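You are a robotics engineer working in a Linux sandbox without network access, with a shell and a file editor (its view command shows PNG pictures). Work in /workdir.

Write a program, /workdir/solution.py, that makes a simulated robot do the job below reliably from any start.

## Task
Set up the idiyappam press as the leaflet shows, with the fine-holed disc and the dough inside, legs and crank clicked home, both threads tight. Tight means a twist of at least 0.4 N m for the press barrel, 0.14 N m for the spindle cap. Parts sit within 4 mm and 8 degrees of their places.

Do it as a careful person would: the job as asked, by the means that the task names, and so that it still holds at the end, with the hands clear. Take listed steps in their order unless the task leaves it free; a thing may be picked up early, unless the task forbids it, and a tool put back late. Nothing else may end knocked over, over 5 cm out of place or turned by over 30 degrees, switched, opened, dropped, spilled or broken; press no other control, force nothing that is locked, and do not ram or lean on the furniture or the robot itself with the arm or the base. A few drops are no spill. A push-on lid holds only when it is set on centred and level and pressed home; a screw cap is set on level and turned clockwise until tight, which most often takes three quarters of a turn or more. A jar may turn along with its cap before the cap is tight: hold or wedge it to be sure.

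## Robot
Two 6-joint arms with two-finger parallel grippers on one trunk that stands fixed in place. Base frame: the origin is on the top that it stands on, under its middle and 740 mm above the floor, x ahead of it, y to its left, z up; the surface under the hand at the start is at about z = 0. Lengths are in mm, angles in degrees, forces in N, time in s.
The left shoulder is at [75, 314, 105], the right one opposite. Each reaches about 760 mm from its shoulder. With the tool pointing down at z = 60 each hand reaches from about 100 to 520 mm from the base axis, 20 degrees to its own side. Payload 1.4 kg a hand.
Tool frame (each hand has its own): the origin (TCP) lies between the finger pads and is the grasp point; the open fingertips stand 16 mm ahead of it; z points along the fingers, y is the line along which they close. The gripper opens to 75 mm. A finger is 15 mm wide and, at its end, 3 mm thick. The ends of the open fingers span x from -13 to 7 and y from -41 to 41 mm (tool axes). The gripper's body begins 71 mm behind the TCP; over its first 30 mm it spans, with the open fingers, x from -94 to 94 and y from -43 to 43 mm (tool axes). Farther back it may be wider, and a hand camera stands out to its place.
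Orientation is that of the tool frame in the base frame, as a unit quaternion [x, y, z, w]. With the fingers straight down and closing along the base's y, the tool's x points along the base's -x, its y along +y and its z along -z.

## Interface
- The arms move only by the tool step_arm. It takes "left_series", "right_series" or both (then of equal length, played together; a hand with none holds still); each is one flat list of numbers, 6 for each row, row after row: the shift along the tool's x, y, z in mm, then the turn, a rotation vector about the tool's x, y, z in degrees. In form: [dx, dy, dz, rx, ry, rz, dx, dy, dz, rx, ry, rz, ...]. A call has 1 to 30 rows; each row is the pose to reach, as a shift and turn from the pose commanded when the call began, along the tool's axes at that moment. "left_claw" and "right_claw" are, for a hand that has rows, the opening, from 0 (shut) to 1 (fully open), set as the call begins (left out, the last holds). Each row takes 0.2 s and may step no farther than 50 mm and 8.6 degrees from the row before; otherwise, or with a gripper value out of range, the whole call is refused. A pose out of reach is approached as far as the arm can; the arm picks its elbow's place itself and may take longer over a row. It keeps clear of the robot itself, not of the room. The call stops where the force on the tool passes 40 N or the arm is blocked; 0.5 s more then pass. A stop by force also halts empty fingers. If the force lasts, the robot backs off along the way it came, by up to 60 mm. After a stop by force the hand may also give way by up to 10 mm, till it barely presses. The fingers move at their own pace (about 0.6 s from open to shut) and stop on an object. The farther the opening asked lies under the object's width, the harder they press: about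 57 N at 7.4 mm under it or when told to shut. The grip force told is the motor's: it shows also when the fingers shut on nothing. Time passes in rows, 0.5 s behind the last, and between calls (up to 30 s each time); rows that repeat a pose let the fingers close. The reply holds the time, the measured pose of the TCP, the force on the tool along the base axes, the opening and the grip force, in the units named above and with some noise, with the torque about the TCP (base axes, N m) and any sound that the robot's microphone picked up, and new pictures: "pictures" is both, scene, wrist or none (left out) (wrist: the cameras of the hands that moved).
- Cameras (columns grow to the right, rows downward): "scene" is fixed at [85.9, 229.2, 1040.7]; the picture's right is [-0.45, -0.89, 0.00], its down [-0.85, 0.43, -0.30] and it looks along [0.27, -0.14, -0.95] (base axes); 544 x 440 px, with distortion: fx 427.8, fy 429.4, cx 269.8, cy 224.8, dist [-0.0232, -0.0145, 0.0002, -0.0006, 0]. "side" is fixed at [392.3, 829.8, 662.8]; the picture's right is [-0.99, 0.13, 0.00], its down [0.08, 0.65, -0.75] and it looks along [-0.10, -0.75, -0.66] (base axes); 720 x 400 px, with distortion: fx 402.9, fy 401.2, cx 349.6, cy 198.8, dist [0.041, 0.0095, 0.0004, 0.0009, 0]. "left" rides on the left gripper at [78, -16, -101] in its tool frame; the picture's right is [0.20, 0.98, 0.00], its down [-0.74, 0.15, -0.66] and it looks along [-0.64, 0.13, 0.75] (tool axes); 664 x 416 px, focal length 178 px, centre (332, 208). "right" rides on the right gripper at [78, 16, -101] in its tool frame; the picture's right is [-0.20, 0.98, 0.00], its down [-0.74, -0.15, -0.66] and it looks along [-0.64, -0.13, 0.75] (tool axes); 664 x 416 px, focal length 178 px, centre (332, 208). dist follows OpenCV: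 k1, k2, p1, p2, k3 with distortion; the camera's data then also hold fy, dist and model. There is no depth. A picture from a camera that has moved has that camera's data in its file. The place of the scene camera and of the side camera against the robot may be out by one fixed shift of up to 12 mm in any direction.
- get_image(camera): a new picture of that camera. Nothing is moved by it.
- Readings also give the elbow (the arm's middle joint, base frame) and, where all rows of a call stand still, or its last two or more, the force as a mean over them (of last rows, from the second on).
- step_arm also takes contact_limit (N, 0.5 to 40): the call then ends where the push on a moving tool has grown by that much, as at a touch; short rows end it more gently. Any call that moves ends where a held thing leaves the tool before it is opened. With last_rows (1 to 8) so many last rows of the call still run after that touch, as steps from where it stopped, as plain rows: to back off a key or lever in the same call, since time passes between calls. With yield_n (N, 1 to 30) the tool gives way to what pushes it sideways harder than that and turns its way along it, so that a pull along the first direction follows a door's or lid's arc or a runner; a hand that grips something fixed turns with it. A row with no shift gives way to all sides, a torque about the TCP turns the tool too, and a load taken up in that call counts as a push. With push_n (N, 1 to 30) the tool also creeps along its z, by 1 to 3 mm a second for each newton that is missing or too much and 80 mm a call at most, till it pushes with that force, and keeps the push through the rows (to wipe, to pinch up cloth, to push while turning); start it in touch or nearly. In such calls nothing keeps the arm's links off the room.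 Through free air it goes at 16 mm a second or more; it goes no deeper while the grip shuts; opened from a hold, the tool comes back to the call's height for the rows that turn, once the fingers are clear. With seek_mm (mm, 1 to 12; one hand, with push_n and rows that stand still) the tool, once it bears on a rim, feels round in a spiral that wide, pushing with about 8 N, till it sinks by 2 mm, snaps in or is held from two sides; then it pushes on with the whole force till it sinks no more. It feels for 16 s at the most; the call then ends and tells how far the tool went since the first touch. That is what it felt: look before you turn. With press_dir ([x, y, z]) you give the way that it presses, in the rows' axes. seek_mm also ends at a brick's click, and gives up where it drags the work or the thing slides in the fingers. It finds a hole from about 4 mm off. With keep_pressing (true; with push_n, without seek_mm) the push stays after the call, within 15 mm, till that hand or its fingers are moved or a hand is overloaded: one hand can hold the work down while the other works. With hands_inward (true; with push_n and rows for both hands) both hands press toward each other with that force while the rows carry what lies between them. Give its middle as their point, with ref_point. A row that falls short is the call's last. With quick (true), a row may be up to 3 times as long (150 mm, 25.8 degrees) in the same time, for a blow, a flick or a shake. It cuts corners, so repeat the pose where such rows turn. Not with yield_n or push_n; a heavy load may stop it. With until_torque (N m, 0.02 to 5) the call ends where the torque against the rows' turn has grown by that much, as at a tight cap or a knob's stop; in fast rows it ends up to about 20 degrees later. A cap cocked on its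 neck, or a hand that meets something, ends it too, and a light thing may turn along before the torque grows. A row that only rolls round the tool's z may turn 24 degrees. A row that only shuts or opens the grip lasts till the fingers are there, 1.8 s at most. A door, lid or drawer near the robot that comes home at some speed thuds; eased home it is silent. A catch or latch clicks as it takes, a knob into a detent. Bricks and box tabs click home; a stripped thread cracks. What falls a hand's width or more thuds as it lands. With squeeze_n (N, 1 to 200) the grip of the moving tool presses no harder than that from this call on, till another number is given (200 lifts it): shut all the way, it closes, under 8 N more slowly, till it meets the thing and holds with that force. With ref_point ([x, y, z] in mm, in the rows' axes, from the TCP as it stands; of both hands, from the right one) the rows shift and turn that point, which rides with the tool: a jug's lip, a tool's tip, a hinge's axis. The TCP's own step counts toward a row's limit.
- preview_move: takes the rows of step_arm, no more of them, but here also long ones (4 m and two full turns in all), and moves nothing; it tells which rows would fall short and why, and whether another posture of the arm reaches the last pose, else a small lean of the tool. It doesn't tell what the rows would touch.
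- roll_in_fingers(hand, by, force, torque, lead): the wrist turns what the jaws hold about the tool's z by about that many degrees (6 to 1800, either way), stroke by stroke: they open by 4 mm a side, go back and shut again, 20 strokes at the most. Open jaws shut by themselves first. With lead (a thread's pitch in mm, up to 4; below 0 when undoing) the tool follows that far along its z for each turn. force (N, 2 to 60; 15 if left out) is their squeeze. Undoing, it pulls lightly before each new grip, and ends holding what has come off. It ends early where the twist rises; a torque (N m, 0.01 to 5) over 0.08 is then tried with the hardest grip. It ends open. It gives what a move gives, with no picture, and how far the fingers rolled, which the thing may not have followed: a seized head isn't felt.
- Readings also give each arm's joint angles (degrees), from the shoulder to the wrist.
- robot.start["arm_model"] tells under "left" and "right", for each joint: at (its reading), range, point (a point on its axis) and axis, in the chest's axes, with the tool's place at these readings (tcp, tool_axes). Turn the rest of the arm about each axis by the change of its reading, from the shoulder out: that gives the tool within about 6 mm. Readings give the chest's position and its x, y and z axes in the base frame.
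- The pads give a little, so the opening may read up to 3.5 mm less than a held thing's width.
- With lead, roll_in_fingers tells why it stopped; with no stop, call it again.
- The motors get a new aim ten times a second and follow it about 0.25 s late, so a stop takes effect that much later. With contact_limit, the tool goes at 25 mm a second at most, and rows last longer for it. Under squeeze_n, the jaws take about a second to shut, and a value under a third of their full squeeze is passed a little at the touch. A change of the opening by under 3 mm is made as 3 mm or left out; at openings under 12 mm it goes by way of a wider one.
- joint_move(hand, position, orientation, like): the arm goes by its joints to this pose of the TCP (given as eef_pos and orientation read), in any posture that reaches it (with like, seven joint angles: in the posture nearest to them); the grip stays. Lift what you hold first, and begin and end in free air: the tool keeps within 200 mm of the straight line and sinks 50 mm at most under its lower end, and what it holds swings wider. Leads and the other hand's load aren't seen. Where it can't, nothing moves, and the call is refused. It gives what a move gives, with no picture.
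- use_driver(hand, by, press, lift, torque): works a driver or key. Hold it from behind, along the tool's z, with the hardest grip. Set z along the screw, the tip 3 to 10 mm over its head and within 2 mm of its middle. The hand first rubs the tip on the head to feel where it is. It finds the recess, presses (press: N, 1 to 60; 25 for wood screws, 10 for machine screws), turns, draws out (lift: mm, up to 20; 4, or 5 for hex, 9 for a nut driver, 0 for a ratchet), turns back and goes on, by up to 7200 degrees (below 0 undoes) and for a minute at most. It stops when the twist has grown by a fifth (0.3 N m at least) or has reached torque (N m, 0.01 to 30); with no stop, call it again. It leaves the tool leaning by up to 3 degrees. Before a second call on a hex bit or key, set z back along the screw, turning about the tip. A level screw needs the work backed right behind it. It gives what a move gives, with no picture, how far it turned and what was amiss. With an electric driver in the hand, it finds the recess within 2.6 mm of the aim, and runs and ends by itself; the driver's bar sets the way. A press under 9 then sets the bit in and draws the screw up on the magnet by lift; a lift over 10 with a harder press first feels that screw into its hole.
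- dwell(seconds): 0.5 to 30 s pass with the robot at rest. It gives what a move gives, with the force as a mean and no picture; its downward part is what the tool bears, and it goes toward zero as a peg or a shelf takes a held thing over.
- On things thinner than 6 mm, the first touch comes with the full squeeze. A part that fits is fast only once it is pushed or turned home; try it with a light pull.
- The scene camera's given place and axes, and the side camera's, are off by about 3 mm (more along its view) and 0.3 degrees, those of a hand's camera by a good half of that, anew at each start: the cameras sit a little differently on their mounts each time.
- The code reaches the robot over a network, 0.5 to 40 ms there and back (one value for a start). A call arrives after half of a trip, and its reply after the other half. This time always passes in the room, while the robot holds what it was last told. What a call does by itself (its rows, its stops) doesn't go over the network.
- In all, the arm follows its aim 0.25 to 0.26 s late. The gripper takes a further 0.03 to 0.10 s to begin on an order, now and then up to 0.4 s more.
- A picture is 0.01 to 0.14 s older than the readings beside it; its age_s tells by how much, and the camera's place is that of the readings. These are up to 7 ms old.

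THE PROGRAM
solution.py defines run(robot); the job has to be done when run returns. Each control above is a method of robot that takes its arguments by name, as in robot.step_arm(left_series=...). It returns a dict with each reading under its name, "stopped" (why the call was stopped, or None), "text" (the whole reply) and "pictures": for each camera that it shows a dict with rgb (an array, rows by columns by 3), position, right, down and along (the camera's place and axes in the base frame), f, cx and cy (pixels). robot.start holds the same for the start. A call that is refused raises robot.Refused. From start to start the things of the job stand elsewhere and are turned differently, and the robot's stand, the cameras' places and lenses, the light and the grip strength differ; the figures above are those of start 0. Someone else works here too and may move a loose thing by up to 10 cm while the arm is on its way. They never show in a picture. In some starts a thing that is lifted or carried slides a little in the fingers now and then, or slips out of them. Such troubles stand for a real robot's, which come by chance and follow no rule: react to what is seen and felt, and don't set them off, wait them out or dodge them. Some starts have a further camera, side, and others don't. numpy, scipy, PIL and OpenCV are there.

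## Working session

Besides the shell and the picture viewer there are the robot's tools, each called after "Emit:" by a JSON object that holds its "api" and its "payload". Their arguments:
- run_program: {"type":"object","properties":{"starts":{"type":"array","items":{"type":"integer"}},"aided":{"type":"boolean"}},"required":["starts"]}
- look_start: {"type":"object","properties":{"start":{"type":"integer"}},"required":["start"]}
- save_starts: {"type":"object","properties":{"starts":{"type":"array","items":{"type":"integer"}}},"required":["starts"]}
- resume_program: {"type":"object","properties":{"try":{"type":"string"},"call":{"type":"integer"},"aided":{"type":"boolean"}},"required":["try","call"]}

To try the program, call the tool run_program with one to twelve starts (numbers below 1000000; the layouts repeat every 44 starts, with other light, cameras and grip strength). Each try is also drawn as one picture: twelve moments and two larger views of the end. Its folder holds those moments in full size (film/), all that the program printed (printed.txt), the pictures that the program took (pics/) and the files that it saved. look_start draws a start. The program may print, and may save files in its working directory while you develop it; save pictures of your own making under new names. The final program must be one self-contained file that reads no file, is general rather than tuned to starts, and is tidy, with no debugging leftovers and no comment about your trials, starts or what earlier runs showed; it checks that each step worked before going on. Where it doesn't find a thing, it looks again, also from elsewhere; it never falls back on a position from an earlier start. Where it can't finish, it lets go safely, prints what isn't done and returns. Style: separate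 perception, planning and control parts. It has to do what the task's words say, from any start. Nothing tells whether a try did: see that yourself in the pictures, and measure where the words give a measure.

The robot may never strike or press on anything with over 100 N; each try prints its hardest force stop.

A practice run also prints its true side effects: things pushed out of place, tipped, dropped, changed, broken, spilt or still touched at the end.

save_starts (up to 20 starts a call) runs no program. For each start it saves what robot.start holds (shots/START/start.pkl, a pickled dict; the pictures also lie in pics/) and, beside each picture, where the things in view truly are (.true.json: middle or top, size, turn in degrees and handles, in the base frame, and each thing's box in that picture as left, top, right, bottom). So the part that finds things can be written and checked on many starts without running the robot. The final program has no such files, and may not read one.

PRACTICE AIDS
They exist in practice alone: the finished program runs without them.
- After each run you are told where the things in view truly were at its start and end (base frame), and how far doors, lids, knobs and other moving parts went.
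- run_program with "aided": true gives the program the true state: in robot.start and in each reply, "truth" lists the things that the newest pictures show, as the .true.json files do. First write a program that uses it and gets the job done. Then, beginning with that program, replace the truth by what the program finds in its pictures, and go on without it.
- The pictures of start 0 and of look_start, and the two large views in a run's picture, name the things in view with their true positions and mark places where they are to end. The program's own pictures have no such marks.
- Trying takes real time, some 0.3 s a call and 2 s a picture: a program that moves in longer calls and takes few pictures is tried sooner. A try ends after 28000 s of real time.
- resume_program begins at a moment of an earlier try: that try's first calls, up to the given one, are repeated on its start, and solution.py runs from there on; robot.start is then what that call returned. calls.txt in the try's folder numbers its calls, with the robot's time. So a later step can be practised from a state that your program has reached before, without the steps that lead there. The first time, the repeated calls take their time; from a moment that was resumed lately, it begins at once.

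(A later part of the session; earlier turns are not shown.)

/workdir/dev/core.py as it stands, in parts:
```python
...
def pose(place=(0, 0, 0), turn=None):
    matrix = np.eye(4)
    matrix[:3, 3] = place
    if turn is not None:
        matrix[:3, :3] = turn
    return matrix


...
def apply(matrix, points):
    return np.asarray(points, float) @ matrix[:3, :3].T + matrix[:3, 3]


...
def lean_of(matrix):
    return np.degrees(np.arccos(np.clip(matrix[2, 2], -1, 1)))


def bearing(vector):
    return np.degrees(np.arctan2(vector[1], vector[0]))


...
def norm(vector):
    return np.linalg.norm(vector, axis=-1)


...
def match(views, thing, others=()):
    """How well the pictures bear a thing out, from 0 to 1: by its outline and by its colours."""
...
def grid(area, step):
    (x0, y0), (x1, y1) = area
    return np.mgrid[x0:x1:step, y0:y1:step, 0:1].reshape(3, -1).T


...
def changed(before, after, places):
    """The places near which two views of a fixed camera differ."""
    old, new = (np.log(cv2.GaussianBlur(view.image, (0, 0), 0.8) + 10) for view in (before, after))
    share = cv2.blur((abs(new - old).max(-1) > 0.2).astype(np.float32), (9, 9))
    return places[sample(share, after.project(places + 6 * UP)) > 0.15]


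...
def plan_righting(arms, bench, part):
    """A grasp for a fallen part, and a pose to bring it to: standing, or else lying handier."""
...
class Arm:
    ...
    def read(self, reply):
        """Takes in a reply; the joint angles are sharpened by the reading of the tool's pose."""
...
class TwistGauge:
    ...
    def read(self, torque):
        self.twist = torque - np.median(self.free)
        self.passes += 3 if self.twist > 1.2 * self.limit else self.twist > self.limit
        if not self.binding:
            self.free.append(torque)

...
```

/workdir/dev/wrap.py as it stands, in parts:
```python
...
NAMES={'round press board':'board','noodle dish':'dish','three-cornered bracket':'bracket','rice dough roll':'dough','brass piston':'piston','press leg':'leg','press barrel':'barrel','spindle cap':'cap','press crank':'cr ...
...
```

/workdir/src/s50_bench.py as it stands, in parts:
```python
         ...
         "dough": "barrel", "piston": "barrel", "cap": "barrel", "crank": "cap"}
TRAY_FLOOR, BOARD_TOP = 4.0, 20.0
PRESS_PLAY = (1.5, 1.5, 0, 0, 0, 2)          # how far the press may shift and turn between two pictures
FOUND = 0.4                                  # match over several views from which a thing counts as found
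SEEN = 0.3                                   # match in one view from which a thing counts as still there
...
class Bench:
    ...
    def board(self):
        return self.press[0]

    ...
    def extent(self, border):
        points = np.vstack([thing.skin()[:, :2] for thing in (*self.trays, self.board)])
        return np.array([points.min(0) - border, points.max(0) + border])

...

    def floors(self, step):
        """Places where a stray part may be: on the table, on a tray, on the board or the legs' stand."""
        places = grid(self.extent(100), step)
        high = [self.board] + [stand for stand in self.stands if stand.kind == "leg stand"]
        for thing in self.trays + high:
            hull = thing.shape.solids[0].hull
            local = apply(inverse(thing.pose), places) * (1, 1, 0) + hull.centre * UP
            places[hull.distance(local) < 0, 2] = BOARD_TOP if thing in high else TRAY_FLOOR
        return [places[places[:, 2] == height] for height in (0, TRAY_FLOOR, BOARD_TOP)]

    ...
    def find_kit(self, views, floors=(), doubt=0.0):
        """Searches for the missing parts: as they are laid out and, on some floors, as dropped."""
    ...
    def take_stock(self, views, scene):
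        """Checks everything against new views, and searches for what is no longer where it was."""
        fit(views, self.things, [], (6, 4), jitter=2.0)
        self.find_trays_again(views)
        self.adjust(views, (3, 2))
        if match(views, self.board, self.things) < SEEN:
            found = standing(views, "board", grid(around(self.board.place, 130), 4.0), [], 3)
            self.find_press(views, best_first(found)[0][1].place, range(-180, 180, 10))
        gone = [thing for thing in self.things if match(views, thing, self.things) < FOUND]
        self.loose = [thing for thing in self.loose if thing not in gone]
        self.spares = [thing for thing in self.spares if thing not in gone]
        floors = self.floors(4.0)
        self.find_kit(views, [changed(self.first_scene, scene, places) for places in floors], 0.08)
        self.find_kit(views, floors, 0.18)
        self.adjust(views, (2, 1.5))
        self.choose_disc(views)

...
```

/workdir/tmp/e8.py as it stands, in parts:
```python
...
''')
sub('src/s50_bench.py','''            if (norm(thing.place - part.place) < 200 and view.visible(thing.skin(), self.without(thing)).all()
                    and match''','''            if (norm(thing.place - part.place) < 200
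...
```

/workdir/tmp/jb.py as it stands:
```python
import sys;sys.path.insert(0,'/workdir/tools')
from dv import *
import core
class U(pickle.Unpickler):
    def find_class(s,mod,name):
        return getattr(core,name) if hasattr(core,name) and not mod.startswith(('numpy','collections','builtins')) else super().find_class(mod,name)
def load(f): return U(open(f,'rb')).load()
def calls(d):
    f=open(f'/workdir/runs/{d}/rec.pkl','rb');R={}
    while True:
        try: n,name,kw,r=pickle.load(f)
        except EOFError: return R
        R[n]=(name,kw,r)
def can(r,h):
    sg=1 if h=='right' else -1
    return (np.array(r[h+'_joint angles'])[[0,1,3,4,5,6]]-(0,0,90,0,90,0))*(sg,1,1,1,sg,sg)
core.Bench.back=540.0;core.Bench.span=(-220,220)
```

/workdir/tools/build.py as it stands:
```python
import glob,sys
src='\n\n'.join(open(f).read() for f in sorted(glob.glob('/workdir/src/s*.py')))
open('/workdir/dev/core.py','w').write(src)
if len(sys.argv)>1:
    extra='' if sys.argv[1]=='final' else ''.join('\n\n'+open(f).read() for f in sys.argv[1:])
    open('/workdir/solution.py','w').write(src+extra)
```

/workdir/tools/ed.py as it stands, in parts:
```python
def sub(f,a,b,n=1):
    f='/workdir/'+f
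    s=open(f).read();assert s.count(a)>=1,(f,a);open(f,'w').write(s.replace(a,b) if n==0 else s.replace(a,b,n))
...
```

Emit:
{"api": "run_program", "payload": {"starts": [314,315,316,317,319,320,322,323], "aided": true}}

```text
start 314: the program ran to its end; ended at 1323 s after 503 calls; force stops 0; side effects: none; picture: runs/039_start314/film.png
truly, at the start (base frame, mm): round press board middle [271.0, 129.0, 10.0], turned -90.0 degrees; noodle dish middle [230.0, 497.0, 14.0], turned -86.0 degrees; three-cornered bracket middle [245.0, 345.0, 15.0], turned -86.0 degrees; fine-holed disc middle [200.0, -143.0, 16.0], turned -81.0 degrees; rice dough roll middle [275.0, -41.0, 31.0], turned -81.0 degrees; brass piston middle [282.0, -119.0, 16.0], turned -81.0 degrees; press leg middle [366.0, 526.0, 54.0], turned -86.0 degrees; press leg middle [370.0, 471.0, 54.0], turned -86.0 degrees; press leg middle [373.0, 416.0, 54.0], turned -86.0 degrees; press barrel middle [363.0, -52.0, 44.0], turned -81.0 degrees; spindle cap middle [381.0, -164.0, 39.0], turned -81.0 degrees; press crank middle [299.0, -225.0, 23.0], turned -81.0 degrees; dark tray middle [275.0, 415.0, 10.0], turned -86.0 degrees; dark tray middle [292.0, -148.0, 7.0], turned -81.0 degrees; slotted disc middle [212.0, -222.0, 16.0], turned -81.0 degrees; star-holed disc middle [187.0, -64.0, 16.0], turned -81.0 degrees
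truly, at the end (base frame, mm): round press board middle [271.0, 128.0, 10.0], turned -90.0 degrees; noodle dish middle [230.0, 497.0, 14.0], turned -86.0 degrees; three-cornered bracket middle [245.0, 345.0, 15.0], turned -86.0 degrees; fine-holed disc middle [200.0, -143.0, 16.0], turned -81.0 degrees; rice dough roll middle [275.0, -41.0, 31.0], turned -81.0 degrees; brass piston middle [282.0, -119.0, 16.0], turned -81.0 degrees; press leg middle [628.0, 520.0, 8.0], turned -161.0 degrees; press leg middle [333.0, 128.0, 54.0], turned -147.0 degrees; press leg middle [240.0, 75.0, 54.0], turned -35.0 degrees; press barrel middle [363.0, -52.0, 44.0], turned -81.0 degrees; spindle cap middle [381.0, -164.0, 39.0], turned -81.0 degrees; press crank middle [299.0, -225.0, 23.0], turned -81.0 degrees; dark tray middle [275.0, 415.0, 10.0], turned -86.0 degrees; slotted disc middle [212.0, -222.0, 16.0], turned -81.0 degrees
DROP 58 [363.3 511.8  48.7]
Setback (set in leg 1): dropped on purpose
TIPPED 89 press leg [628.0, 520.0, 8.0] 92
DROP 129 [368.7 402.9  44.4]
Setback (set in leg 2): dropped on purpose
TIPPED 160 press leg [628.0, 520.0, 8.0] 92
TIPPED 160 press leg [425.0, 427.0, 15.0] 104
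Setback (set in leg 2): the leg had fallen over
TIPPED 221 press leg [628.0, 520.0, 8.0] 92
TIPPED 221 press leg [156.0, 68.0, 8.0] 92
Setback (set in leg 3): the leg is not to be found
TIPPED 284 press leg [628.0, 520.0, 8.0] 92
Setback (set in leg 3): the leg is not to be found
TIPPED 320 press leg [628.0, 520.0, 8.0] 92
Setback (set in leg 3): the leg is not to be found
TIPPED 362 press leg [628.0, 520.0, 8.0] 92
Setback (set in leg 3): the leg is not to be found
TIPPED 390 press leg [628.0, 520.0, 8.0] 92
Setback (set in leg 3): the leg is not to be found
TIPPED 422 press leg [628.0, 520.0, 8.0] 92
Setback (set in leg 3): the leg is not to be found
TIPPED 458 press leg [628.0, 520.0, 8.0] 92
Setback (set in leg 3): the leg is not to be found
TIPPED 499 press leg [628.0, 520.0, 8.0] 92
Setback (set in leg 3): the leg is not to be found
Not done: set in leg 3

start 315: the program ran to its end; ended at 1122 s after 436 calls; force stops 0; side effects: none; picture: runs/039_start315/film.png
truly, at the start (base frame, mm): round press board middle [357.0, 170.0, 10.0], turned -90.0 degrees; noodle dish middle [287.0, 530.0, 14.0], turned -81.0 degrees; three-cornered bracket middle [317.0, 380.0, 15.0], turned -81.0 degrees; fine-holed disc middle [263.0, -79.0, 16.0], turned -94.0 degrees; rice dough roll middle [359.0, 2.0, 31.0], turned -94.0 degrees; brass piston middle [349.0, -75.0, 16.0], turned -94.0 degrees; press leg middle [420.0, 572.0, 54.0], turned -81.0 degrees; press leg middle [429.0, 518.0, 54.0], turned -81.0 degrees; press leg middle [438.0, 463.0, 54.0], turned -81.0 degrees; press barrel middle [442.0, -28.0, 44.0], turned -94.0 degrees; spindle cap middle [434.0, -142.0, 39.0], turned -94.0 degrees; press crank middle [341.0, -182.0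, 23.0], turned -94.0 degrees; slotted disc middle [257.0, -159.0, 16.0], turned -94.0 degrees; dark tray middle [351.0, -106.0, 7.0], turned -94.0 degrees; dark tray middle [340.0, 452.0, 10.0], turned -81.0 degrees; star-holed disc middle [269.0, 1.0, 16.0], turned -94.0 degrees
truly, at the end (base frame, mm): round press board middle [357.0, 171.0, 10.0], turned -91.0 degrees; noodle dish middle [287.0, 530.0, 14.0], turned -81.0 degrees; three-cornered bracket middle [317.0, 380.0, 15.0], turned -81.0 degrees; fine-holed disc middle [263.0, -79.0, 16.0], turned -94.0 degrees; rice dough roll middle [359.0, 2.0, 31.0], turned -94.0 degrees; brass piston middle [349.0, -75.0, 16.0], turned -94.0 degrees; press leg middle [419.0, 170.0, 54.0], turned -153.0 degrees; press leg middle [629.0, 538.0, 8.0], turned 179.0 degrees; press leg middle [326.0, 225.0, 54.0], turned -120.0 degrees; press barrel middle [442.0, -28.0, 44.0], turned -94.0 degrees; spindle cap middle [434.0, -142.0, 39.0], turned -94.0 degrees; press crank middle [341.0, -182.0, 23.0], turned -94.0 degrees; dark tray middle [340.0, 453.0, 10.0], turned -81.0 degrees
DROP 60 [423.3 563.3  51.8]
Setback (set in leg 1): dropped on purpose
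DROP 128 [428.7 513.1  51. ]
Setback (set in leg 2): dropped on purpose
TIPPED 159 press leg [629.0, 538.0, 8.0] 92
Setback (set in leg 3): the leg is not to be found
TIPPED 218 press leg [629.0, 538.0, 8.0] 92
Setback (set in leg 3): the leg is not to be found
TIPPED 254 press leg [629.0, 538.0, 8.0] 92
Setback (set in leg 3): the leg is not to be found
TIPPED 295 press leg [629.0, 538.0, 8.0] 92
Setback (set in leg 3): the leg is not to be found
TIPPED 323 press leg [629.0, 538.0, 8.0] 92
Setback (set in leg 3): the leg is not to be found
TIPPED 355 press leg [629.0, 538.0, 8.0] 92
Setback (set in leg 3): the leg is not to be found
TIPPED 391 press leg [629.0, 538.0, 8.0] 92
Setback (set in leg 3): the leg is not to be found
TIPPED 432 press leg [629.0, 538.0, 8.0] 92
Setback (set in leg 3): the leg is not to be found
Not done: set in leg 3

start 316: the program ran to its end; ended at 525 s after 262 calls; force stops 0; side effects: none; picture: runs/039_start316/film.png
truly, at the start (base frame, mm): round press board middle [364.0, 67.0, 10.0], turned -100.0 degrees; noodle dish middle [278.0, 442.0, 14.0], turned -91.0 degrees; three-cornered bracket middle [281.0, 289.0, 15.0], turned -91.0 degrees; fine-holed disc middle [274.0, -188.0, 16.0], turned -91.0 degrees; rice dough roll middle [366.0, -102.0, 31.0], turned -91.0 degrees; brass piston middle [359.0, -180.0, 16.0], turned -91.0 degrees; press leg middle [417.0, 459.0, 54.0], turned -91.0 degrees; press leg middle [416.0, 404.0, 54.0], turned -91.0 degrees; press leg middle [415.0, 349.0, 54.0], turned -91.0 degrees; press barrel middle [450.0, -128.0, 44.0], turned -91.0 degrees; spindle cap middle [448.0, -241.0, 39.0], turned -91.0 degrees; press crank middle [357.0, -287.0, 23.0], turned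 -91.0 degrees; dark tray middle [317.0, 356.0, 10.0], turned -91.0 degrees; dark tray middle [363.0, -210.0, 7.0], turned -91.0 degrees; slotted disc middle [272.0, -268.0, 16.0], turned -91.0 degrees; star-holed disc middle [275.0, -108.0, 16.0], turned -91.0 degrees
truly, at the end (base frame, mm): round press board middle [363.0, 66.0, 10.0], turned -100.0 degrees; noodle dish middle [278.0, 442.0, 14.0], turned -91.0 degrees; three-cornered bracket middle [281.0, 289.0, 15.0], turned -91.0 degrees; fine-holed disc middle [274.0, -188.0, 16.0], turned -91.0 degrees; rice dough roll middle [366.0, -102.0, 31.0], turned -91.0 degrees; brass piston middle [359.0, -180.0, 16.0], turned -91.0 degrees; press leg middle [342.0, 125.0, 54.0], turned -148.0 degrees; press leg middle [324.0, 19.0, 54.0], turned -64.0 degrees; press leg middle [424.0, 55.0, 54.0], turned -134.0 degrees; press barrel middle [450.0, -128.0, 44.0], turned -91.0 degrees; spindle cap middle [448.0, -241.0, 39.0], turned -91.0 degrees; press crank middle [357.0, -287.0, 23.0], turned -91.0 degrees; dark tray middle [317.0, 356.0, 10.0], turned -91.0 degrees; slotted disc middle [272.0, -268.0, 16.0], turned -91.0 degrees
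DROP 60 [413.9 354.3  47.6]
Setback (set in leg 1): dropped on purpose
DROP 125 [413.5 407.7  48.6]
Setback (set in leg 2): dropped on purpose
TIPPED 155 press leg [467.0, 418.0, 15.0] 104
Setback (set in leg 3): the leg had fallen over
TIPPED 235 press leg [233.0, 22.0, 8.0] 92
The press is set up.

start 317: the program ran to its end; ended at 702 s after 326 calls; force stops 0; side effects: none; picture: runs/039_start317/film.png
truly, at the start (base frame, mm): round press board middle [311.0, -114.0, 10.0], turned -85.0 degrees; noodle dish middle [301.0, 244.0, 14.0], turned -93.0 degrees; three-cornered bracket middle [300.0, 91.0, 15.0], turned -93.0 degrees; fine-holed disc middle [257.0, -369.0, 16.0], turned -98.0 degrees; rice dough roll middle [358.0, -294.0, 31.0], turned -98.0 degrees; brass piston middle [343.0, -370.0, 16.0], turned -98.0 degrees; press leg middle [440.0, 258.0, 54.0], turned -93.0 degrees; press leg middle [437.0, 203.0, 54.0], turned -93.0 degrees; press leg middle [435.0, 149.0, 54.0], turned -93.0 degrees; press barrel middle [439.0, -329.0, 44.0], turned -98.0 degrees; spindle cap middle [423.0, -442.0, 39.0], turned -98.0 degrees; press crank middle [328.0, -477.0, 23.0], turned -98.0 degrees; star-holed disc middle [268.0, -289.0, 16.0], turned -98.0 degrees; dark tray middle [343.0, -401.0, 7.0], turned -98.0 degrees; dark tray middle [337.0, 158.0, 10.0], turned -93.0 degrees; slotted disc middle [246.0, -448.0, 16.0], turned -98.0 degrees
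truly, at the end (base frame, mm): round press board middle [311.0, -114.0, 10.0], turned -85.0 degrees; noodle dish middle [301.0, 244.0, 14.0], turned -93.0 degrees; three-cornered bracket middle [300.0, 91.0, 15.0], turned -93.0 degrees; fine-holed disc middle [257.0, -369.0, 16.0], turned -98.0 degrees; rice dough roll middle [358.0, -294.0, 31.0], turned -98.0 degrees; brass piston middle [343.0, -370.0, 16.0], turned -98.0 degrees; press leg middle [285.0, -170.0, 54.0], turned -150.0 degrees; press leg middle [275.0, -63.0, 54.0], turned -124.0 degrees; press leg middle [373.0, -108.0, 54.0], turned -122.0 degrees; press barrel middle [439.0, -329.0, 44.0], turned -98.0 degrees; spindle cap middle [423.0, -442.0, 39.0], turned -98.0 degrees; press crank middle [328.0, -477.0, 23.0], turned -98.0 degrees; slotted disc middle [246.0, -448.0, 16.0], turned -98.0 degrees; dark tray middle [343.0, -401.0, 7.0], turned -98.0 degrees; star-holed disc middle [268.0, -289.0, 16.0], turned -98.0 degrees
DROP 60 [428.  138.6  40.6]
Setback (set in leg 1): dropped on purpose
DROP 128 [433.5 193.8  43.1]
Setback (set in leg 2): dropped on purpose
TIPPED 158 press leg [486.0, 203.0, 16.0] 105
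Setback (set in leg 3): the leg had fallen over
TIPPED 241 press leg [151.0, -95.0, 8.0] 92
Setback (set in leg 3): the leg had fallen over
TIPPED 297 press leg [154.0, 27.0, 8.0] 92
The press is set up.

start 319: the program ran to its end; ended at 1231 s after 507 calls; force stops 0; side effects: none; picture: runs/039_start319/film.png
truly, at the start (base frame, mm): round press board middle [308.0, 152.0, 10.0], turned -95.0 degrees; noodle dish middle [317.0, 532.0, 14.0], turned -99.0 degrees; three-cornered bracket middle [297.0, 381.0, 15.0], turned -99.0 degrees; fine-holed disc middle [276.0, -89.0, 16.0], turned -91.0 degrees; rice dough roll middle [367.0, -2.0, 31.0], turned -91.0 degrees; brass piston middle [361.0, -80.0, 16.0], turned -91.0 degrees; press leg middle [456.0, 530.0, 54.0], turned -99.0 degrees; press leg middle [447.0, 475.0, 54.0], turned -99.0 degrees; press leg middle [438.0, 421.0, 54.0], turned -99.0 degrees; press barrel middle [452.0, -27.0, 44.0], turned -91.0 degrees; spindle cap middle [450.0, -141.0, 39.0], turned -91.0 degrees; press crank middle [359.0, -187.0, 23.0], turned -91.0 degrees; slotted disc middle [274.0, -169.0, 16.0], turned -91.0 degrees; dark tray middle [365.0, -110.0, 7.0], turned -91.0 degrees; dark tray middle [342.0, 442.0, 10.0], turned -99.0 degrees; star-holed disc middle [277.0, -9.0, 16.0], turned -91.0 degrees
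truly, at the end (base frame, mm): round press board middle [308.0, 152.0, 10.0], turned -95.0 degrees; noodle dish middle [317.0, 532.0, 14.0], turned -99.0 degrees; three-cornered bracket middle [297.0, 380.0, 15.0], turned -99.0 degrees; fine-holed disc middle [276.0, -89.0, 16.0], turned -91.0 degrees; rice dough roll middle [367.0, -2.0, 31.0], turned -91.0 degrees; brass piston middle [361.0, -80.0, 16.0], turned -91.0 degrees; press leg middle [730.0, 512.0, 8.0], turned -164.0 degrees; press leg middle [282.0, 208.0, 54.0], turned -11.0 degrees; press leg middle [370.0, 146.0, 54.0], turned -133.0 degrees; press barrel middle [452.0, -27.0, 44.0], turned -91.0 degrees; spindle cap middle [450.0, -141.0, 39.0], turned -91.0 degrees; press crank middle [359.0, -187.0, 23.0], turned -91.0 degrees; dark tray middle [342.0, 442.0, 10.0], turned -99.0 degrees
DROP 58 [438.  422.9  58.2]
Setback (set in leg 1): dropped on purpose
DROP 130 [449.8 476.2  58.9]
Setback (set in leg 2): dropped on purpose
TIPPED 162 press leg [395.0, 470.0, 17.0] 101
Setback (set in leg 2): stopped in row 30 (left hand): the held thing left the tool; the commanded pose is now the measured one
TIPPED 210 press leg [143.0, -55.0, 8.0] 92
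Setback (set in leg 3): stopped in row 6 (left hand): the held thing left the tool; the commanded pose is now the measured one
DROP 293 [452.3 528.1  50.9]
Setback (set in leg 3): dropped on purpose
TIPPED 328 press leg [730.0, 512.0, 8.0] 92
Setback (set in leg 3): the leg is not to be found
TIPPED 368 press leg [730.0, 512.0, 8.0] 92
Setback (set in leg 3): the leg is not to be found
TIPPED 395 press leg [730.0, 512.0, 8.0] 92
Setback (set in leg 3): the leg is not to be found
TIPPED 427 press leg [730.0, 512.0, 8.0] 92
Setback (set in leg 3): the leg is not to be found
TIPPED 463 press leg [730.0, 512.0, 8.0] 92
Setback (set in leg 3): the leg is not to be found
TIPPED 503 press leg [730.0, 512.0, 8.0] 92
Setback (set in leg 3): the leg is not to be found
Not done: set in leg 3

start 320: the program ran to its end; ended at 672 s after 327 calls; force stops 0; side effects: none; picture: runs/039_start320/film.png
truly, at the start (base frame, mm): round press board middle [319.0, -146.0, 10.0], turned -90.0 degrees; noodle dish middle [319.0, 211.0, 14.0], turned -92.0 degrees; three-cornered bracket middle [319.0, 58.0, 15.0], turned -92.0 degrees; fine-holed disc middle [240.0, -385.0, 16.0], turned -93.0 degrees; rice dough roll middle [334.0, -301.0, 31.0], turned -93.0 degrees; brass piston middle [325.0, -379.0, 16.0], turned -93.0 degrees; press leg middle [457.0, 226.0, 54.0], turned -92.0 degrees; press leg middle [456.0, 171.0, 54.0], turned -92.0 degrees; press leg middle [454.0, 116.0, 54.0], turned -92.0 degrees; press barrel middle [418.0, -330.0, 44.0], turned -93.0 degrees; spindle cap middle [412.0, -443.0, 39.0], turned -93.0 degrees; press crank middle [320.0, -486.0, 23.0], turned -93.0 degrees; dark tray middle [328.0, -409.0, 7.0], turned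 -93.0 degrees; star-holed disc middle [244.0, -305.0, 16.0], turned -93.0 degrees; dark tray middle [356.0, 124.0, 10.0], turned -92.0 degrees; press leaflet middle [616.0, -152.0, 133.0], turned -91.0 degrees
truly, at the end (base frame, mm): round press board middle [319.0, -146.0, 10.0], turned -90.0 degrees; noodle dish middle [319.0, 211.0, 14.0], turned -92.0 degrees; three-cornered bracket middle [319.0, 58.0, 15.0], turned -92.0 degrees; fine-holed disc middle [240.0, -385.0, 16.0], turned -93.0 degrees; rice dough roll middle [334.0, -301.0, 31.0], turned -93.0 degrees; brass piston middle [325.0, -379.0, 16.0], turned -93.0 degrees; press leg middle [288.0, -199.0, 54.0], turned -146.0 degrees; press leg middle [288.0, -92.0, 54.0], turned 121.0 degrees; press leg middle [381.0, -146.0, 54.0], turned 61.0 degrees; press barrel middle [418.0, -330.0, 44.0], turned -93.0 degrees; spindle cap middle [412.0, -443.0, 39.0], turned -93.0 degrees; press crank middle [320.0, -486.0, 23.0], turned -93.0 degrees; slotted disc middle [236.0, -465.0, 16.0], turned -93.0 degrees; dark tray middle [328.0, -409.0, 7.0], turned -93.0 degrees; star-holed disc middle [244.0, -305.0, 16.0], turned -93.0 degrees
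DROP 58 [457.2 119.   41.8]
Setback (set in leg 1): dropped on purpose
TIPPED 88 press leg [455.0, 58.0, 18.0] 101
Setback (set in leg 1): the leg had fallen over
TIPPED 146 press leg [155.0, 86.0, 8.0] 92
DROP 184 [459.5 170.6  44.5]
Setback (set in leg 2): dropped on purpose
TIPPED 215 press leg [508.0, 170.0, 15.0] 104
Setback (set in leg 3): the leg had fallen over
TIPPED 299 press leg [154.0, 87.0, 8.0] 92
The press is set up.

start 322: the program ran to its end; ended at 1052 s after 409 calls; force stops 0; side effects: none; picture: runs/039_start322/film.png
truly, at the start (base frame, mm): round press board middle [332.0, 94.0, 10.0], turned -102.0 degrees; noodle dish middle [321.0, 458.0, 14.0], turned -90.0 degrees; three-cornered bracket middle [326.0, 305.0, 15.0], turned -90.0 degrees; fine-holed disc middle [230.0, -181.0, 16.0], turned -96.0 degrees; rice dough roll middle [329.0, -103.0, 31.0], turned -96.0 degrees; brass piston middle [316.0, -180.0, 16.0], turned -96.0 degrees; press leg middle [459.0, 478.0, 54.0], turned -90.0 degrees; press leg middle [459.0, 423.0, 54.0], turned -90.0 degrees; press leg middle [459.0, 368.0, 54.0], turned -90.0 degrees; press barrel middle [411.0, -136.0, 44.0], turned -96.0 degrees; spindle cap middle [399.0, -249.0, 39.0], turned -96.0 degrees; press crank middle [305.0, -287.0, 23.0], turned -96.0 degrees; dark tray middle [318.0, -210.0, 7.0], turned -96.0 degrees; slotted disc middle [222.0, -261.0, 16.0], turned -96.0 degrees; dark tray middle [361.0, 373.0, 10.0], turned -90.0 degrees; star-holed disc middle [238.0, -102.0, 16.0], turned -96.0 degrees
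truly, at the end (base frame, mm): round press board middle [332.0, 94.0, 10.0], turned -102.0 degrees; noodle dish middle [321.0, 458.0, 14.0], turned -90.0 degrees; three-cornered bracket middle [327.0, 305.0, 15.0], turned -90.0 degrees; fine-holed disc middle [230.0, -181.0, 16.0], turned -96.0 degrees; rice dough roll middle [329.0, -103.0, 31.0], turned -96.0 degrees; brass piston middle [316.0, -180.0, 16.0], turned -96.0 degrees; press leg middle [393.0, 81.0, 54.0], turned -133.0 degrees; press leg middle [313.0, 153.0, 54.0], turned -151.0 degrees; press leg middle [483.0, 416.0, 12.0], turned 3.0 degrees; press barrel middle [411.0, -136.0, 44.0], turned -96.0 degrees; spindle cap middle [399.0, -249.0, 39.0], turned -96.0 degrees; press crank middle [305.0, -287.0, 23.0], turned -96.0 degrees; slotted disc middle [222.0, -261.0, 16.0], turned -96.0 degrees; dark tray middle [361.0, 373.0, 10.0], turned -90.0 degrees
DROP 59 [459.5 370.6  53. ]
Setback (set in leg 1): dropped on purpose
TIPPED 89 press leg [483.0, 417.0, 12.0] 92
DROP 125 [460.3 431.6  54.2]
Setback (set in leg 2): dropped on purpose
TIPPED 155 press leg [483.0, 416.0, 12.0] 92
Setback (set in leg 3): the leg is not to be found
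TIPPED 215 press leg [483.0, 416.0, 12.0] 92
Setback (set in leg 3): the leg is not to be found
TIPPED 251 press leg [483.0, 416.0, 12.0] 92
Setback (set in leg 3): no arm can stand the leg up
TIPPED 287 press leg [483.0, 416.0, 12.0] 92
Setback (set in leg 3): no arm can stand the leg up
TIPPED 310 press leg [483.0, 416.0, 12.0] 92
Setback (set in leg 3): no arm can stand the leg up
TIPPED 337 press leg [483.0, 416.0, 12.0] 92
Setback (set in leg 3): no arm can stand the leg up
TIPPED 369 press leg [483.0, 416.0, 12.0] 92
Setback (set in leg 3): no arm can stand the leg up
TIPPED 405 press leg [483.0, 416.0, 12.0] 92
Setback (set in leg 3): the leg is not where it was
Not done: set in leg 3

start 323: the program ran to its end; ended at 673 s after 323 calls; force stops 0; side effects: none; picture: runs/039_start323/film.png
truly, at the start (base frame, mm): round press board middle [305.0, 164.0, 10.0], turned -84.0 degrees; noodle dish middle [280.0, 542.0, 14.0], turned -78.0 degrees; three-cornered bracket middle [318.0, 394.0, 15.0], turned -78.0 degrees; fine-holed disc middle [249.0, -81.0, 16.0], turned -97.0 degrees; rice dough roll middle [350.0, -5.0, 31.0], turned -97.0 degrees; brass piston middle [335.0, -81.0, 16.0], turned -97.0 degrees; press leg middle [410.0, 592.0, 54.0], turned -78.0 degrees; press leg middle [422.0, 538.0, 54.0], turned -78.0 degrees; press leg middle [434.0, 484.0, 54.0], turned -78.0 degrees; press barrel middle [431.0, -40.0, 44.0], turned -97.0 degrees; spindle cap middle [417.0, -152.0, 39.0], turned -97.0 degrees; press crank middle [321.0, -188.0, 23.0], turned -97.0 degrees; dark tray middle [337.0, 468.0, 10.0], turned -78.0 degrees; dark tray middle [336.0, -112.0, 7.0], turned -97.0 degrees; slotted disc middle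 [239.0, -160.0, 16.0], turned -97.0 degrees; press leaflet middle [615.0, 170.0, 133.0], turned -90.0 degrees
truly, at the end (base frame, mm): round press board middle [305.0, 163.0, 10.0], turned -83.0 degrees; noodle dish middle [280.0, 542.0, 14.0], turned -78.0 degrees; three-cornered bracket middle [318.0, 394.0, 15.0], turned -78.0 degrees; fine-holed disc middle [250.0, -81.0, 16.0], turned -97.0 degrees; rice dough roll middle [350.0, -13.0, 31.0], turned -92.0 degrees; brass piston middle [335.0, -82.0, 16.0], turned -97.0 degrees; press leg middle [366.0, 170.0, 54.0], turned -148.0 degrees; press leg middle [280.0, 106.0, 54.0], turned 36.0 degrees; press leg middle [268.0, 212.0, 54.0], turned -128.0 degrees; press barrel middle [431.0, -40.0, 44.0], turned -97.0 degrees; spindle cap middle [417.0, -153.0, 39.0], turned -97.0 degrees; press crank middle [321.0, -188.0, 23.0], turned -97.0 degrees; dark tray middle [337.0, 468.0, 10.0], turned -78.0 degrees
DROP 59 [417.  583.2  58. ]
Setback (set in leg 1): dropped on purpose
DROP 128 [424.  530.1  52. ]
Setback (set in leg 2): dropped on purpose
TIPPED 160 press leg [468.0, 560.0, 16.0] 105
Setback (set in leg 2): the leg had fallen over
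TIPPED 222 press leg [143.0, -13.0, 8.0] 92
DROP 264 [438.5 477.5  55.4]
Setback (set in leg 3): dropped on purpose
The press is set up.
```

```bash
cd /workdir && export OMP_NUM_THREADS=1 && python - <<'E'
import sys;sys.path.insert(0,'tools')
from ed import *
sub('src/s50_bench.py','''    def floors(self, step):''','''    def floors(self, step, border=100):''')
sub('src/s50_bench.py','''        places = grid(self.extent(100), step)
''','''        places = grid(np.maximum(self.extent(border), (NEAREST, -np.inf)), step)
''')
sub('src/s50_bench.py','''        floors = self.floors(4.0)
        self.find_kit(views, [changed(self.first_scene, scene, places) for places in floors], 0.08)
        self.find_kit(views, floors, 0.18)
''','''        likely = [changed(self.first_scene, scene, places) for places in self.floors(4.0, 260)]
        self.find_kit(views, likely, 0.08)
        self.find_kit(views, self.floors(4.0), 0.18)
''')
sub('src/s50_bench.py','''TRAY_FLOOR, BOARD_TOP = 4.0, 20.0
''','''TRAY_FLOOR, BOARD_TOP = 4.0, 20.0
NEAREST = 60.0                               # x of the nearest place that is searched
''')
E
python tools/build.py; sed -n '/def bare_spots/,/def note_stands/p' src/s50_bench.py; cat > tmp/h21.py <<'E'
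import sys;sys.path.insert(0,'tmp')
from jb import *
for f in sys.argv[1:]:
    b,V,T,S=load(f);t0=time.time();b.take_stock(V,S);t1=time.time()-t0
    n,j,_=load(f.rsplit('/',1)[0]+'/step0.pkl');j.bench=b
    off=b.board.place-np.r_[[t for t in T if t['name']=='round press board'][0]['centre'][:2],0]
    print(f[5:],'TRUE',[(t['centre'],t['tilt']) for t in T if t.get('tilt',0)>5 and t['name'] in NAMES],round(t1))
    for x in b.loose:
        if not x.fallen: continue
        print('  ',x.kind,(apply(x.pose,(0,0,47))-off).round(),round(lean_of(x.pose)),round(bearing(x.pose[:3,2])),round(match(V,x,b.things),2),end=' ')
        try: g,e=plan_righting(j.arms,b,x);print('plan',g.arm.name,g.how.height,round(g.heading),g.tilt,e.place,round(lean_of(e.pose)))
        except Setback as s: print(s)
E
python tmp/h21.py runs/039_start314/stock{89,284}.pkl runs/039_start315/stock{159,218}.pkl runs/039_start319/stock{328,368}.pkl
```

```text
    def bare_spots(self):
        """Places on the table itself in the middle, where they are in plain sight."""
        spots, (left, right) = self.floors(30.0)[0], self.trays
        low, high = (WORK_AREA[0, 0], right.place[1]), (self.extent(0)[1, 0], left.place[1])
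        return spots[((spots[:, :2] > low) & (spots[:, :2] < high)).all(1)]

    def note_stands(self):
039_start314/stock89.pkl TRUE [([628.0, 520.0, 8.0], 92)] 32
   leg [638. 523.   8.] 92 93 0.44 no arm can stand the leg up
039_start314/stock284.pkl TRUE [([628.0, 520.0, 8.0], 92)] 41
   leg [642. 522.   8.] 92 85 0.45 no arm can stand the leg up
039_start315/stock159.pkl TRUE [([629.0, 538.0, 8.0], 92)] 39
   leg [626. 545.  15.] 80 -113 0.41 no arm can stand the leg up
039_start315/stock218.pkl TRUE [([629.0, 538.0, 8.0], 92)] 39
   leg [626. 545.  15.] 80 -112 0.42 no arm can stand the leg up
039_start319/stock328.pkl TRUE [([730.0, 512.0, 8.0], 92)] 50
   leg [723. 510.   8.] 92 98 0.35 no arm can stand the leg up
039_start319/stock368.pkl TRUE [([730.0, 512.0, 8.0], 92)] 58
   leg [706. 512.  15.] 104 69 0.35 no arm can stand the leg up
```

```bash
cd /workdir && export OMP_NUM_THREADS=1 && python - <<'E'
import sys;sys.path.insert(0,'tools')
from ed import *
sub('src/s50_bench.py','''    def floors(self, step, border=100):''','''    def floors(self, step):''')
sub('src/s50_bench.py','''        places = grid(np.maximum(self.extent(border), (NEAREST, -np.inf)), step)
''','''        places = grid(self.extent(100), step)
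''')
sub('src/s50_bench.py','''        likely = [changed(self.first_scene, scene, places) for places in self.floors(4.0, 260)]
        self.find_kit(views, likely, 0.08)
        self.find_kit(views, self.floors(4.0), 0.18)
''','''        floors = self.floors(4.0)
        self.find_kit(views, [changed(self.first_scene, scene, places) for places in floors], 0.08)
        self.find_kit(views, floors, 0.18)
''')
sub('src/s50_bench.py','''NEAREST = 60.0                               # x of the nearest place that is searched
''','')
import glob,re
for f in sorted(glob.glob('runs/0[23]*/printed.txt')):
    L=open(f).read().split('\n')
    for i,l in enumerate(L):
        if 'left the tool' in l and 'leg' in l: print(f[5:-12],l[8:50],'|',L[i+1][:60] if L[i+1].startswith('TIPPED') else '', '|',L[-2][:20])
E
python tools/build.py
```

```text
036_start322 (set in leg 3): stopped in row 6 (left han | TIPPED 141 press leg [510.0, 436.0, 15.0] 104 | Not done: set in leg
039_start319 (set in leg 2): stopped in row 30 (left ha | TIPPED 210 press leg [143.0, -55.0, 8.0] 92 | Not done: set in leg
039_start319 (set in leg 3): stopped in row 6 (left han |  | Not done: set in leg
```

```bash
cd /workdir && python - <<'E'
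import glob,re,collections
C=collections.Counter();N=0
for f in sorted(glob.glob('runs/0[0-3]*/out.txt')):
    L=open(f).read().split('\n');step=None;N+=1
    for i,l in enumerate(L):
        if '=== STEP' in l: step=l.split()[4]
        if 'left the tool' in l and '>' in l[:14]:
            C[step]+=1
            if step=='leg':
                t=[x.strip()[:70] for x in L[i:i+40] if 'TIPPED' in x]
                print(f[5:-8],l.strip()[:50],t[:1])
print(N,C)
E
```

```text
036_start322 109  > ['stopped in row 6 (left hand): the held th ['141  TIPPED press leg [510.0, 436.0, 15.0] 104 [-9.0, 39.0]']
039_start319 172  > ['heard: thud', 'stopped in row 30 (left ha ['210  TIPPED press leg [143.0, -55.0, 8.0] 92 [-3.0, 20.0]']
039_start319 248  > ['stopped in row 6 (left hand): the held th []
128 Counter({'set': 5, 'bracket': 4, 'cap': 3, 'leg': 3, 'disc': 2, 'piston': 2, 'dough': 1, 'barrel': 1, 'crank': 1, 'dish': 1})
```

```bash
cd /workdir && export OMP_NUM_THREADS=1 && cat > tmp/h22.py <<'E'
import sys;sys.path.insert(0,'tmp')
from jb import *
R=calls(sys.argv[1]);last=None
for n,(name,kw,r) in R.items():
    for t in r.get('truth') or []:
        if sys.argv[2] in t['name'] and name=='get_image':
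            if last is None or norm(np.array(t['centre'])-last[1])>1.5: print(last and last[0],n,t['centre'],t['yaw'])
            last=n,np.array(t['centre'])
E
python tmp/h22.py 039_start323 dough; python tmp/h22.py 038_start319 dough
```

```text
None 5 [350.0, -5.0, 31.0] -97.0
236 253 [350.0, -13.0, 31.0] -92.0
None 5 [367.0, -2.0, 31.0] -91.0
466 483 [338.0, 8.0, 31.0] -93.0
```

```bash
cd /workdir && awk '$1>=234 && $1<=254' runs/039_start323/out.txt | cut -c1-170; echo; awk '$1>=464 && $1<=484' runs/038_start319/out.txt | cut -c1-170
```

```text
 234  approach z 30.0 miss [-1.4 -2.4 -1.7] [-0.6  0.3  0. ] F [-4.  -2.   0.1] gap 12.8
 235  approach z 25.0 miss [ 0.8  0.4 -1.3] [-0.  -0.3  0. ] F [ 1.6 -1.1  0. ] gap 12.8
 236  sight_held 0.33 [-0.1  0.  -0.1] [-0.1 -0.1  0. ]
 236  sight_press 0.76 board@[307.2 155.8  -0. ] err[ 2.2 -8.2 -0. ] yaw-0.3 tilt 0.0/0 | leg@[368.9 162.    7. ] err[ 2.9 -8.  -0. ] yaw-0.0 tilt 0.0/0 trim [-0.4  0.1 -
 236  TRUE-taken [-0.2 -0.4  0.3] tilt 0 0.19 TRUE-grip [-0.1 -0.3  0.5] 0.31
 237  approach z 19.0 miss [ 0.7 -0.   2.3] [ 0.1 -0.2 -0.1] F [1.9 0.4 0.8] gap 12.8
 238  approach z 13.0 miss [-0.   1.6  5.7] [ 0.5 -0.  -0.2] F [1.  0.3 1.9] gap 12.8
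 239  press 3 hd -44.16 lag 0.02 miss [-0.1 -0.8  0. ] z 16.69 F [-2.3 -0.7  1.5] M -0.01 gap 12.8
 240  press 6 hd -44.16 lag 0.26 miss [ 0.2 -1.6 -6.3] z 10.37 F [1.6 2.2 4. ] M 0.04 gap 12.8
 241  approach z 7.0 miss [1.  0.5 6.2] [ 0.1 -0.  -0.4] F [-1.1  0.3  2.6] gap 12.8
 242  press 3 hd -44.16 lag -0.17 miss [ 0.  -0.5  1.2] z 12.36 F [-1.6 -0.1  2.8] M 0.02 gap 12.8
 243  press 6 hd -44.16 lag -0.02 miss [ 0.4 -1.4 -2.9] z 8.21 F [-4.5 -0.8  3.7] M -0.09 gap 12.8
 244  press 6 hd -44.16 lag -0.01 miss [ 0.7 -1.3  0.5] z 7.43 F [-1.1  0.6  5.4] M -0.03 gap 12.8
 245  press 10 hd -44.16 lag 0.04 miss [ 0.3 -1.4 -1.8] z 5.18 F [ 3.8  2.1 11. ] M 0.14 gap 12.8
 246  press 14 hd -44.16 lag -0.01 miss [ 1.4 -2.  -3.1] z 3.8 F [-0.1  1.4 14.8] M 0.02 gap 12.8
 247  press 17 hd -44.16 lag -0.07 miss [ 1.8 -2.5 -3.9] z 3.04 F [-0.6  0.1 16.4] M -0.09 gap 12.8
 248  press 20 hd -44.16 lag -0.07 miss [ 1.6 -2.6 -4.9] z 2.07 F [-1.7 -0.1 19.2] M -0.06 gap 12.8
 249  > ['heard: snap']
 249  press 23 hd -44.16 lag 0.01 miss [ 1.7 -2.7 -6.4] z 0.52 F [ 0.1  0.7 22.1] M -0.01 gap 12.8
 250  press 0.0 hd -44.15 lag -0.22 miss [-0.9  1.1  7.2] z 7.7 F [-0.2  0.5  1.3] M 0.0 gap 12.8
 251  fingers 36 -> 35.8
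 253  sight_press 0.75 board@[307.5 154.7  -0. ] err[ 2.5 -8.3 -0. ] yaw-0.5 tilt 0.0/0 | leg@[369.1 161.7   7. ] err[ 2.1 -8.3 -0. ] yaw0.0 tilt 0.0/0 trim [-1.   0.8 -1
 253  sight_fitted 0.37 leg@[282.5  97.6   5.8] err[ 2.5 -8.4 -1.2] yaw-0.0 tilt 0.1/0 off [-0.3 -0.2 -1.2]
 253  === STEP 2 leg clock 529.3 cpu 109.26
 254  travel right [ 110.3 -553.1  228.4] -77 21 gap 35.8

 465  travel left [ 153.2 -110.3   53.9] -80 30 gap 12.9
 466  sight_held 0.51 [-0.9  0.1  0.3] [0.5 0.1 0.3]
 466  sight_part 0.8 tray@[340.6 441.2   0. ] err[-24.4 551.2   0. ] yaw-8.3 tilt 0.0/0 | tray@[ 365.7 -111.2    0. ] err[ 0.7 -1.2  0. ] yaw0.3 tilt 0.0/0 trim [ 0.9  2.
 467  approach z 49.9 miss [ 1.4 -1.9  0.5] [-0.2 -0.2  0.6] F [ 2.4 -8.1 -0.4] gap 12.9
 468  approach z 44.9 miss [ 0.1 -1.9 -0.2] [-0.3 -0.1  0.5] F [0.3 0.4 1.1] gap 12.9
 469  approach z 39.9 miss [-0.2 -0.2 -1.5] [ 0.1 -0.   0.4] F [ 0.7 -0.8  1.2] gap 12.9
 470  approach z 34.9 miss [-0.4 -0.3 -1.5] [ 0.  -0.   0.4] F [0.5 1.2 0.6] gap 12.9
 471  approach z 29.9 miss [ 2.   0.2 -0.4] [ 0.3 -0.   0.5] F [-2.   1.9 -0.1] gap 12.9
 472  approach z 24.9 miss [ 0.6 -0.6 -0. ] [0.  0.3 0.3] F [ 1.2 -3.4  0.8] gap 12.9
 473  approach z 19.9 miss [0.1 0.2 0.1] [0.1 0.3 0.3] F [0.3 0.4 1. ] gap 12.9
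 474  approach z 12.9 miss [0.7 0.6 0.2] [0.1 0.3 0.3] F [0.1 0.7 0.4] gap 12.9
 475  approach z 9.9 miss [-0.1  0.7  0.4] [0.1 0.3 0.3] F [-0.2  2.7  2.1] gap 12.9
 476  approach z 7.9 miss [-0.1  0.7  2.4] [0.1 0.3 0.3] F [ 0.3 -0.4  3. ] gap 12.9
 477  press 0.0 hd -80.04 lag 0.16 miss [1.6 1.3 0.3] z 10.79 F [-2.5  2.9 -1.2] M 0.07 gap 12.9
 478  fingers 34 -> 33.8
 479  !!! SETBACK the leg had fallen over
 481  travel left [110.2 541.3 226. ] 78 20 gap 33.8
 481  LOOK AGAIN 7
 482  travel left [247.1 523.7 165. ] -20 28 gap 74.5
 484  travel left [256.9 414.1 165. ] 30 28 gap 74.5
```

```bash
cd /workdir && export OMP_NUM_THREADS=1 && python tools/build.py dev/wrap.py && python -m py_compile solution.py
```

```text
(no output)
```

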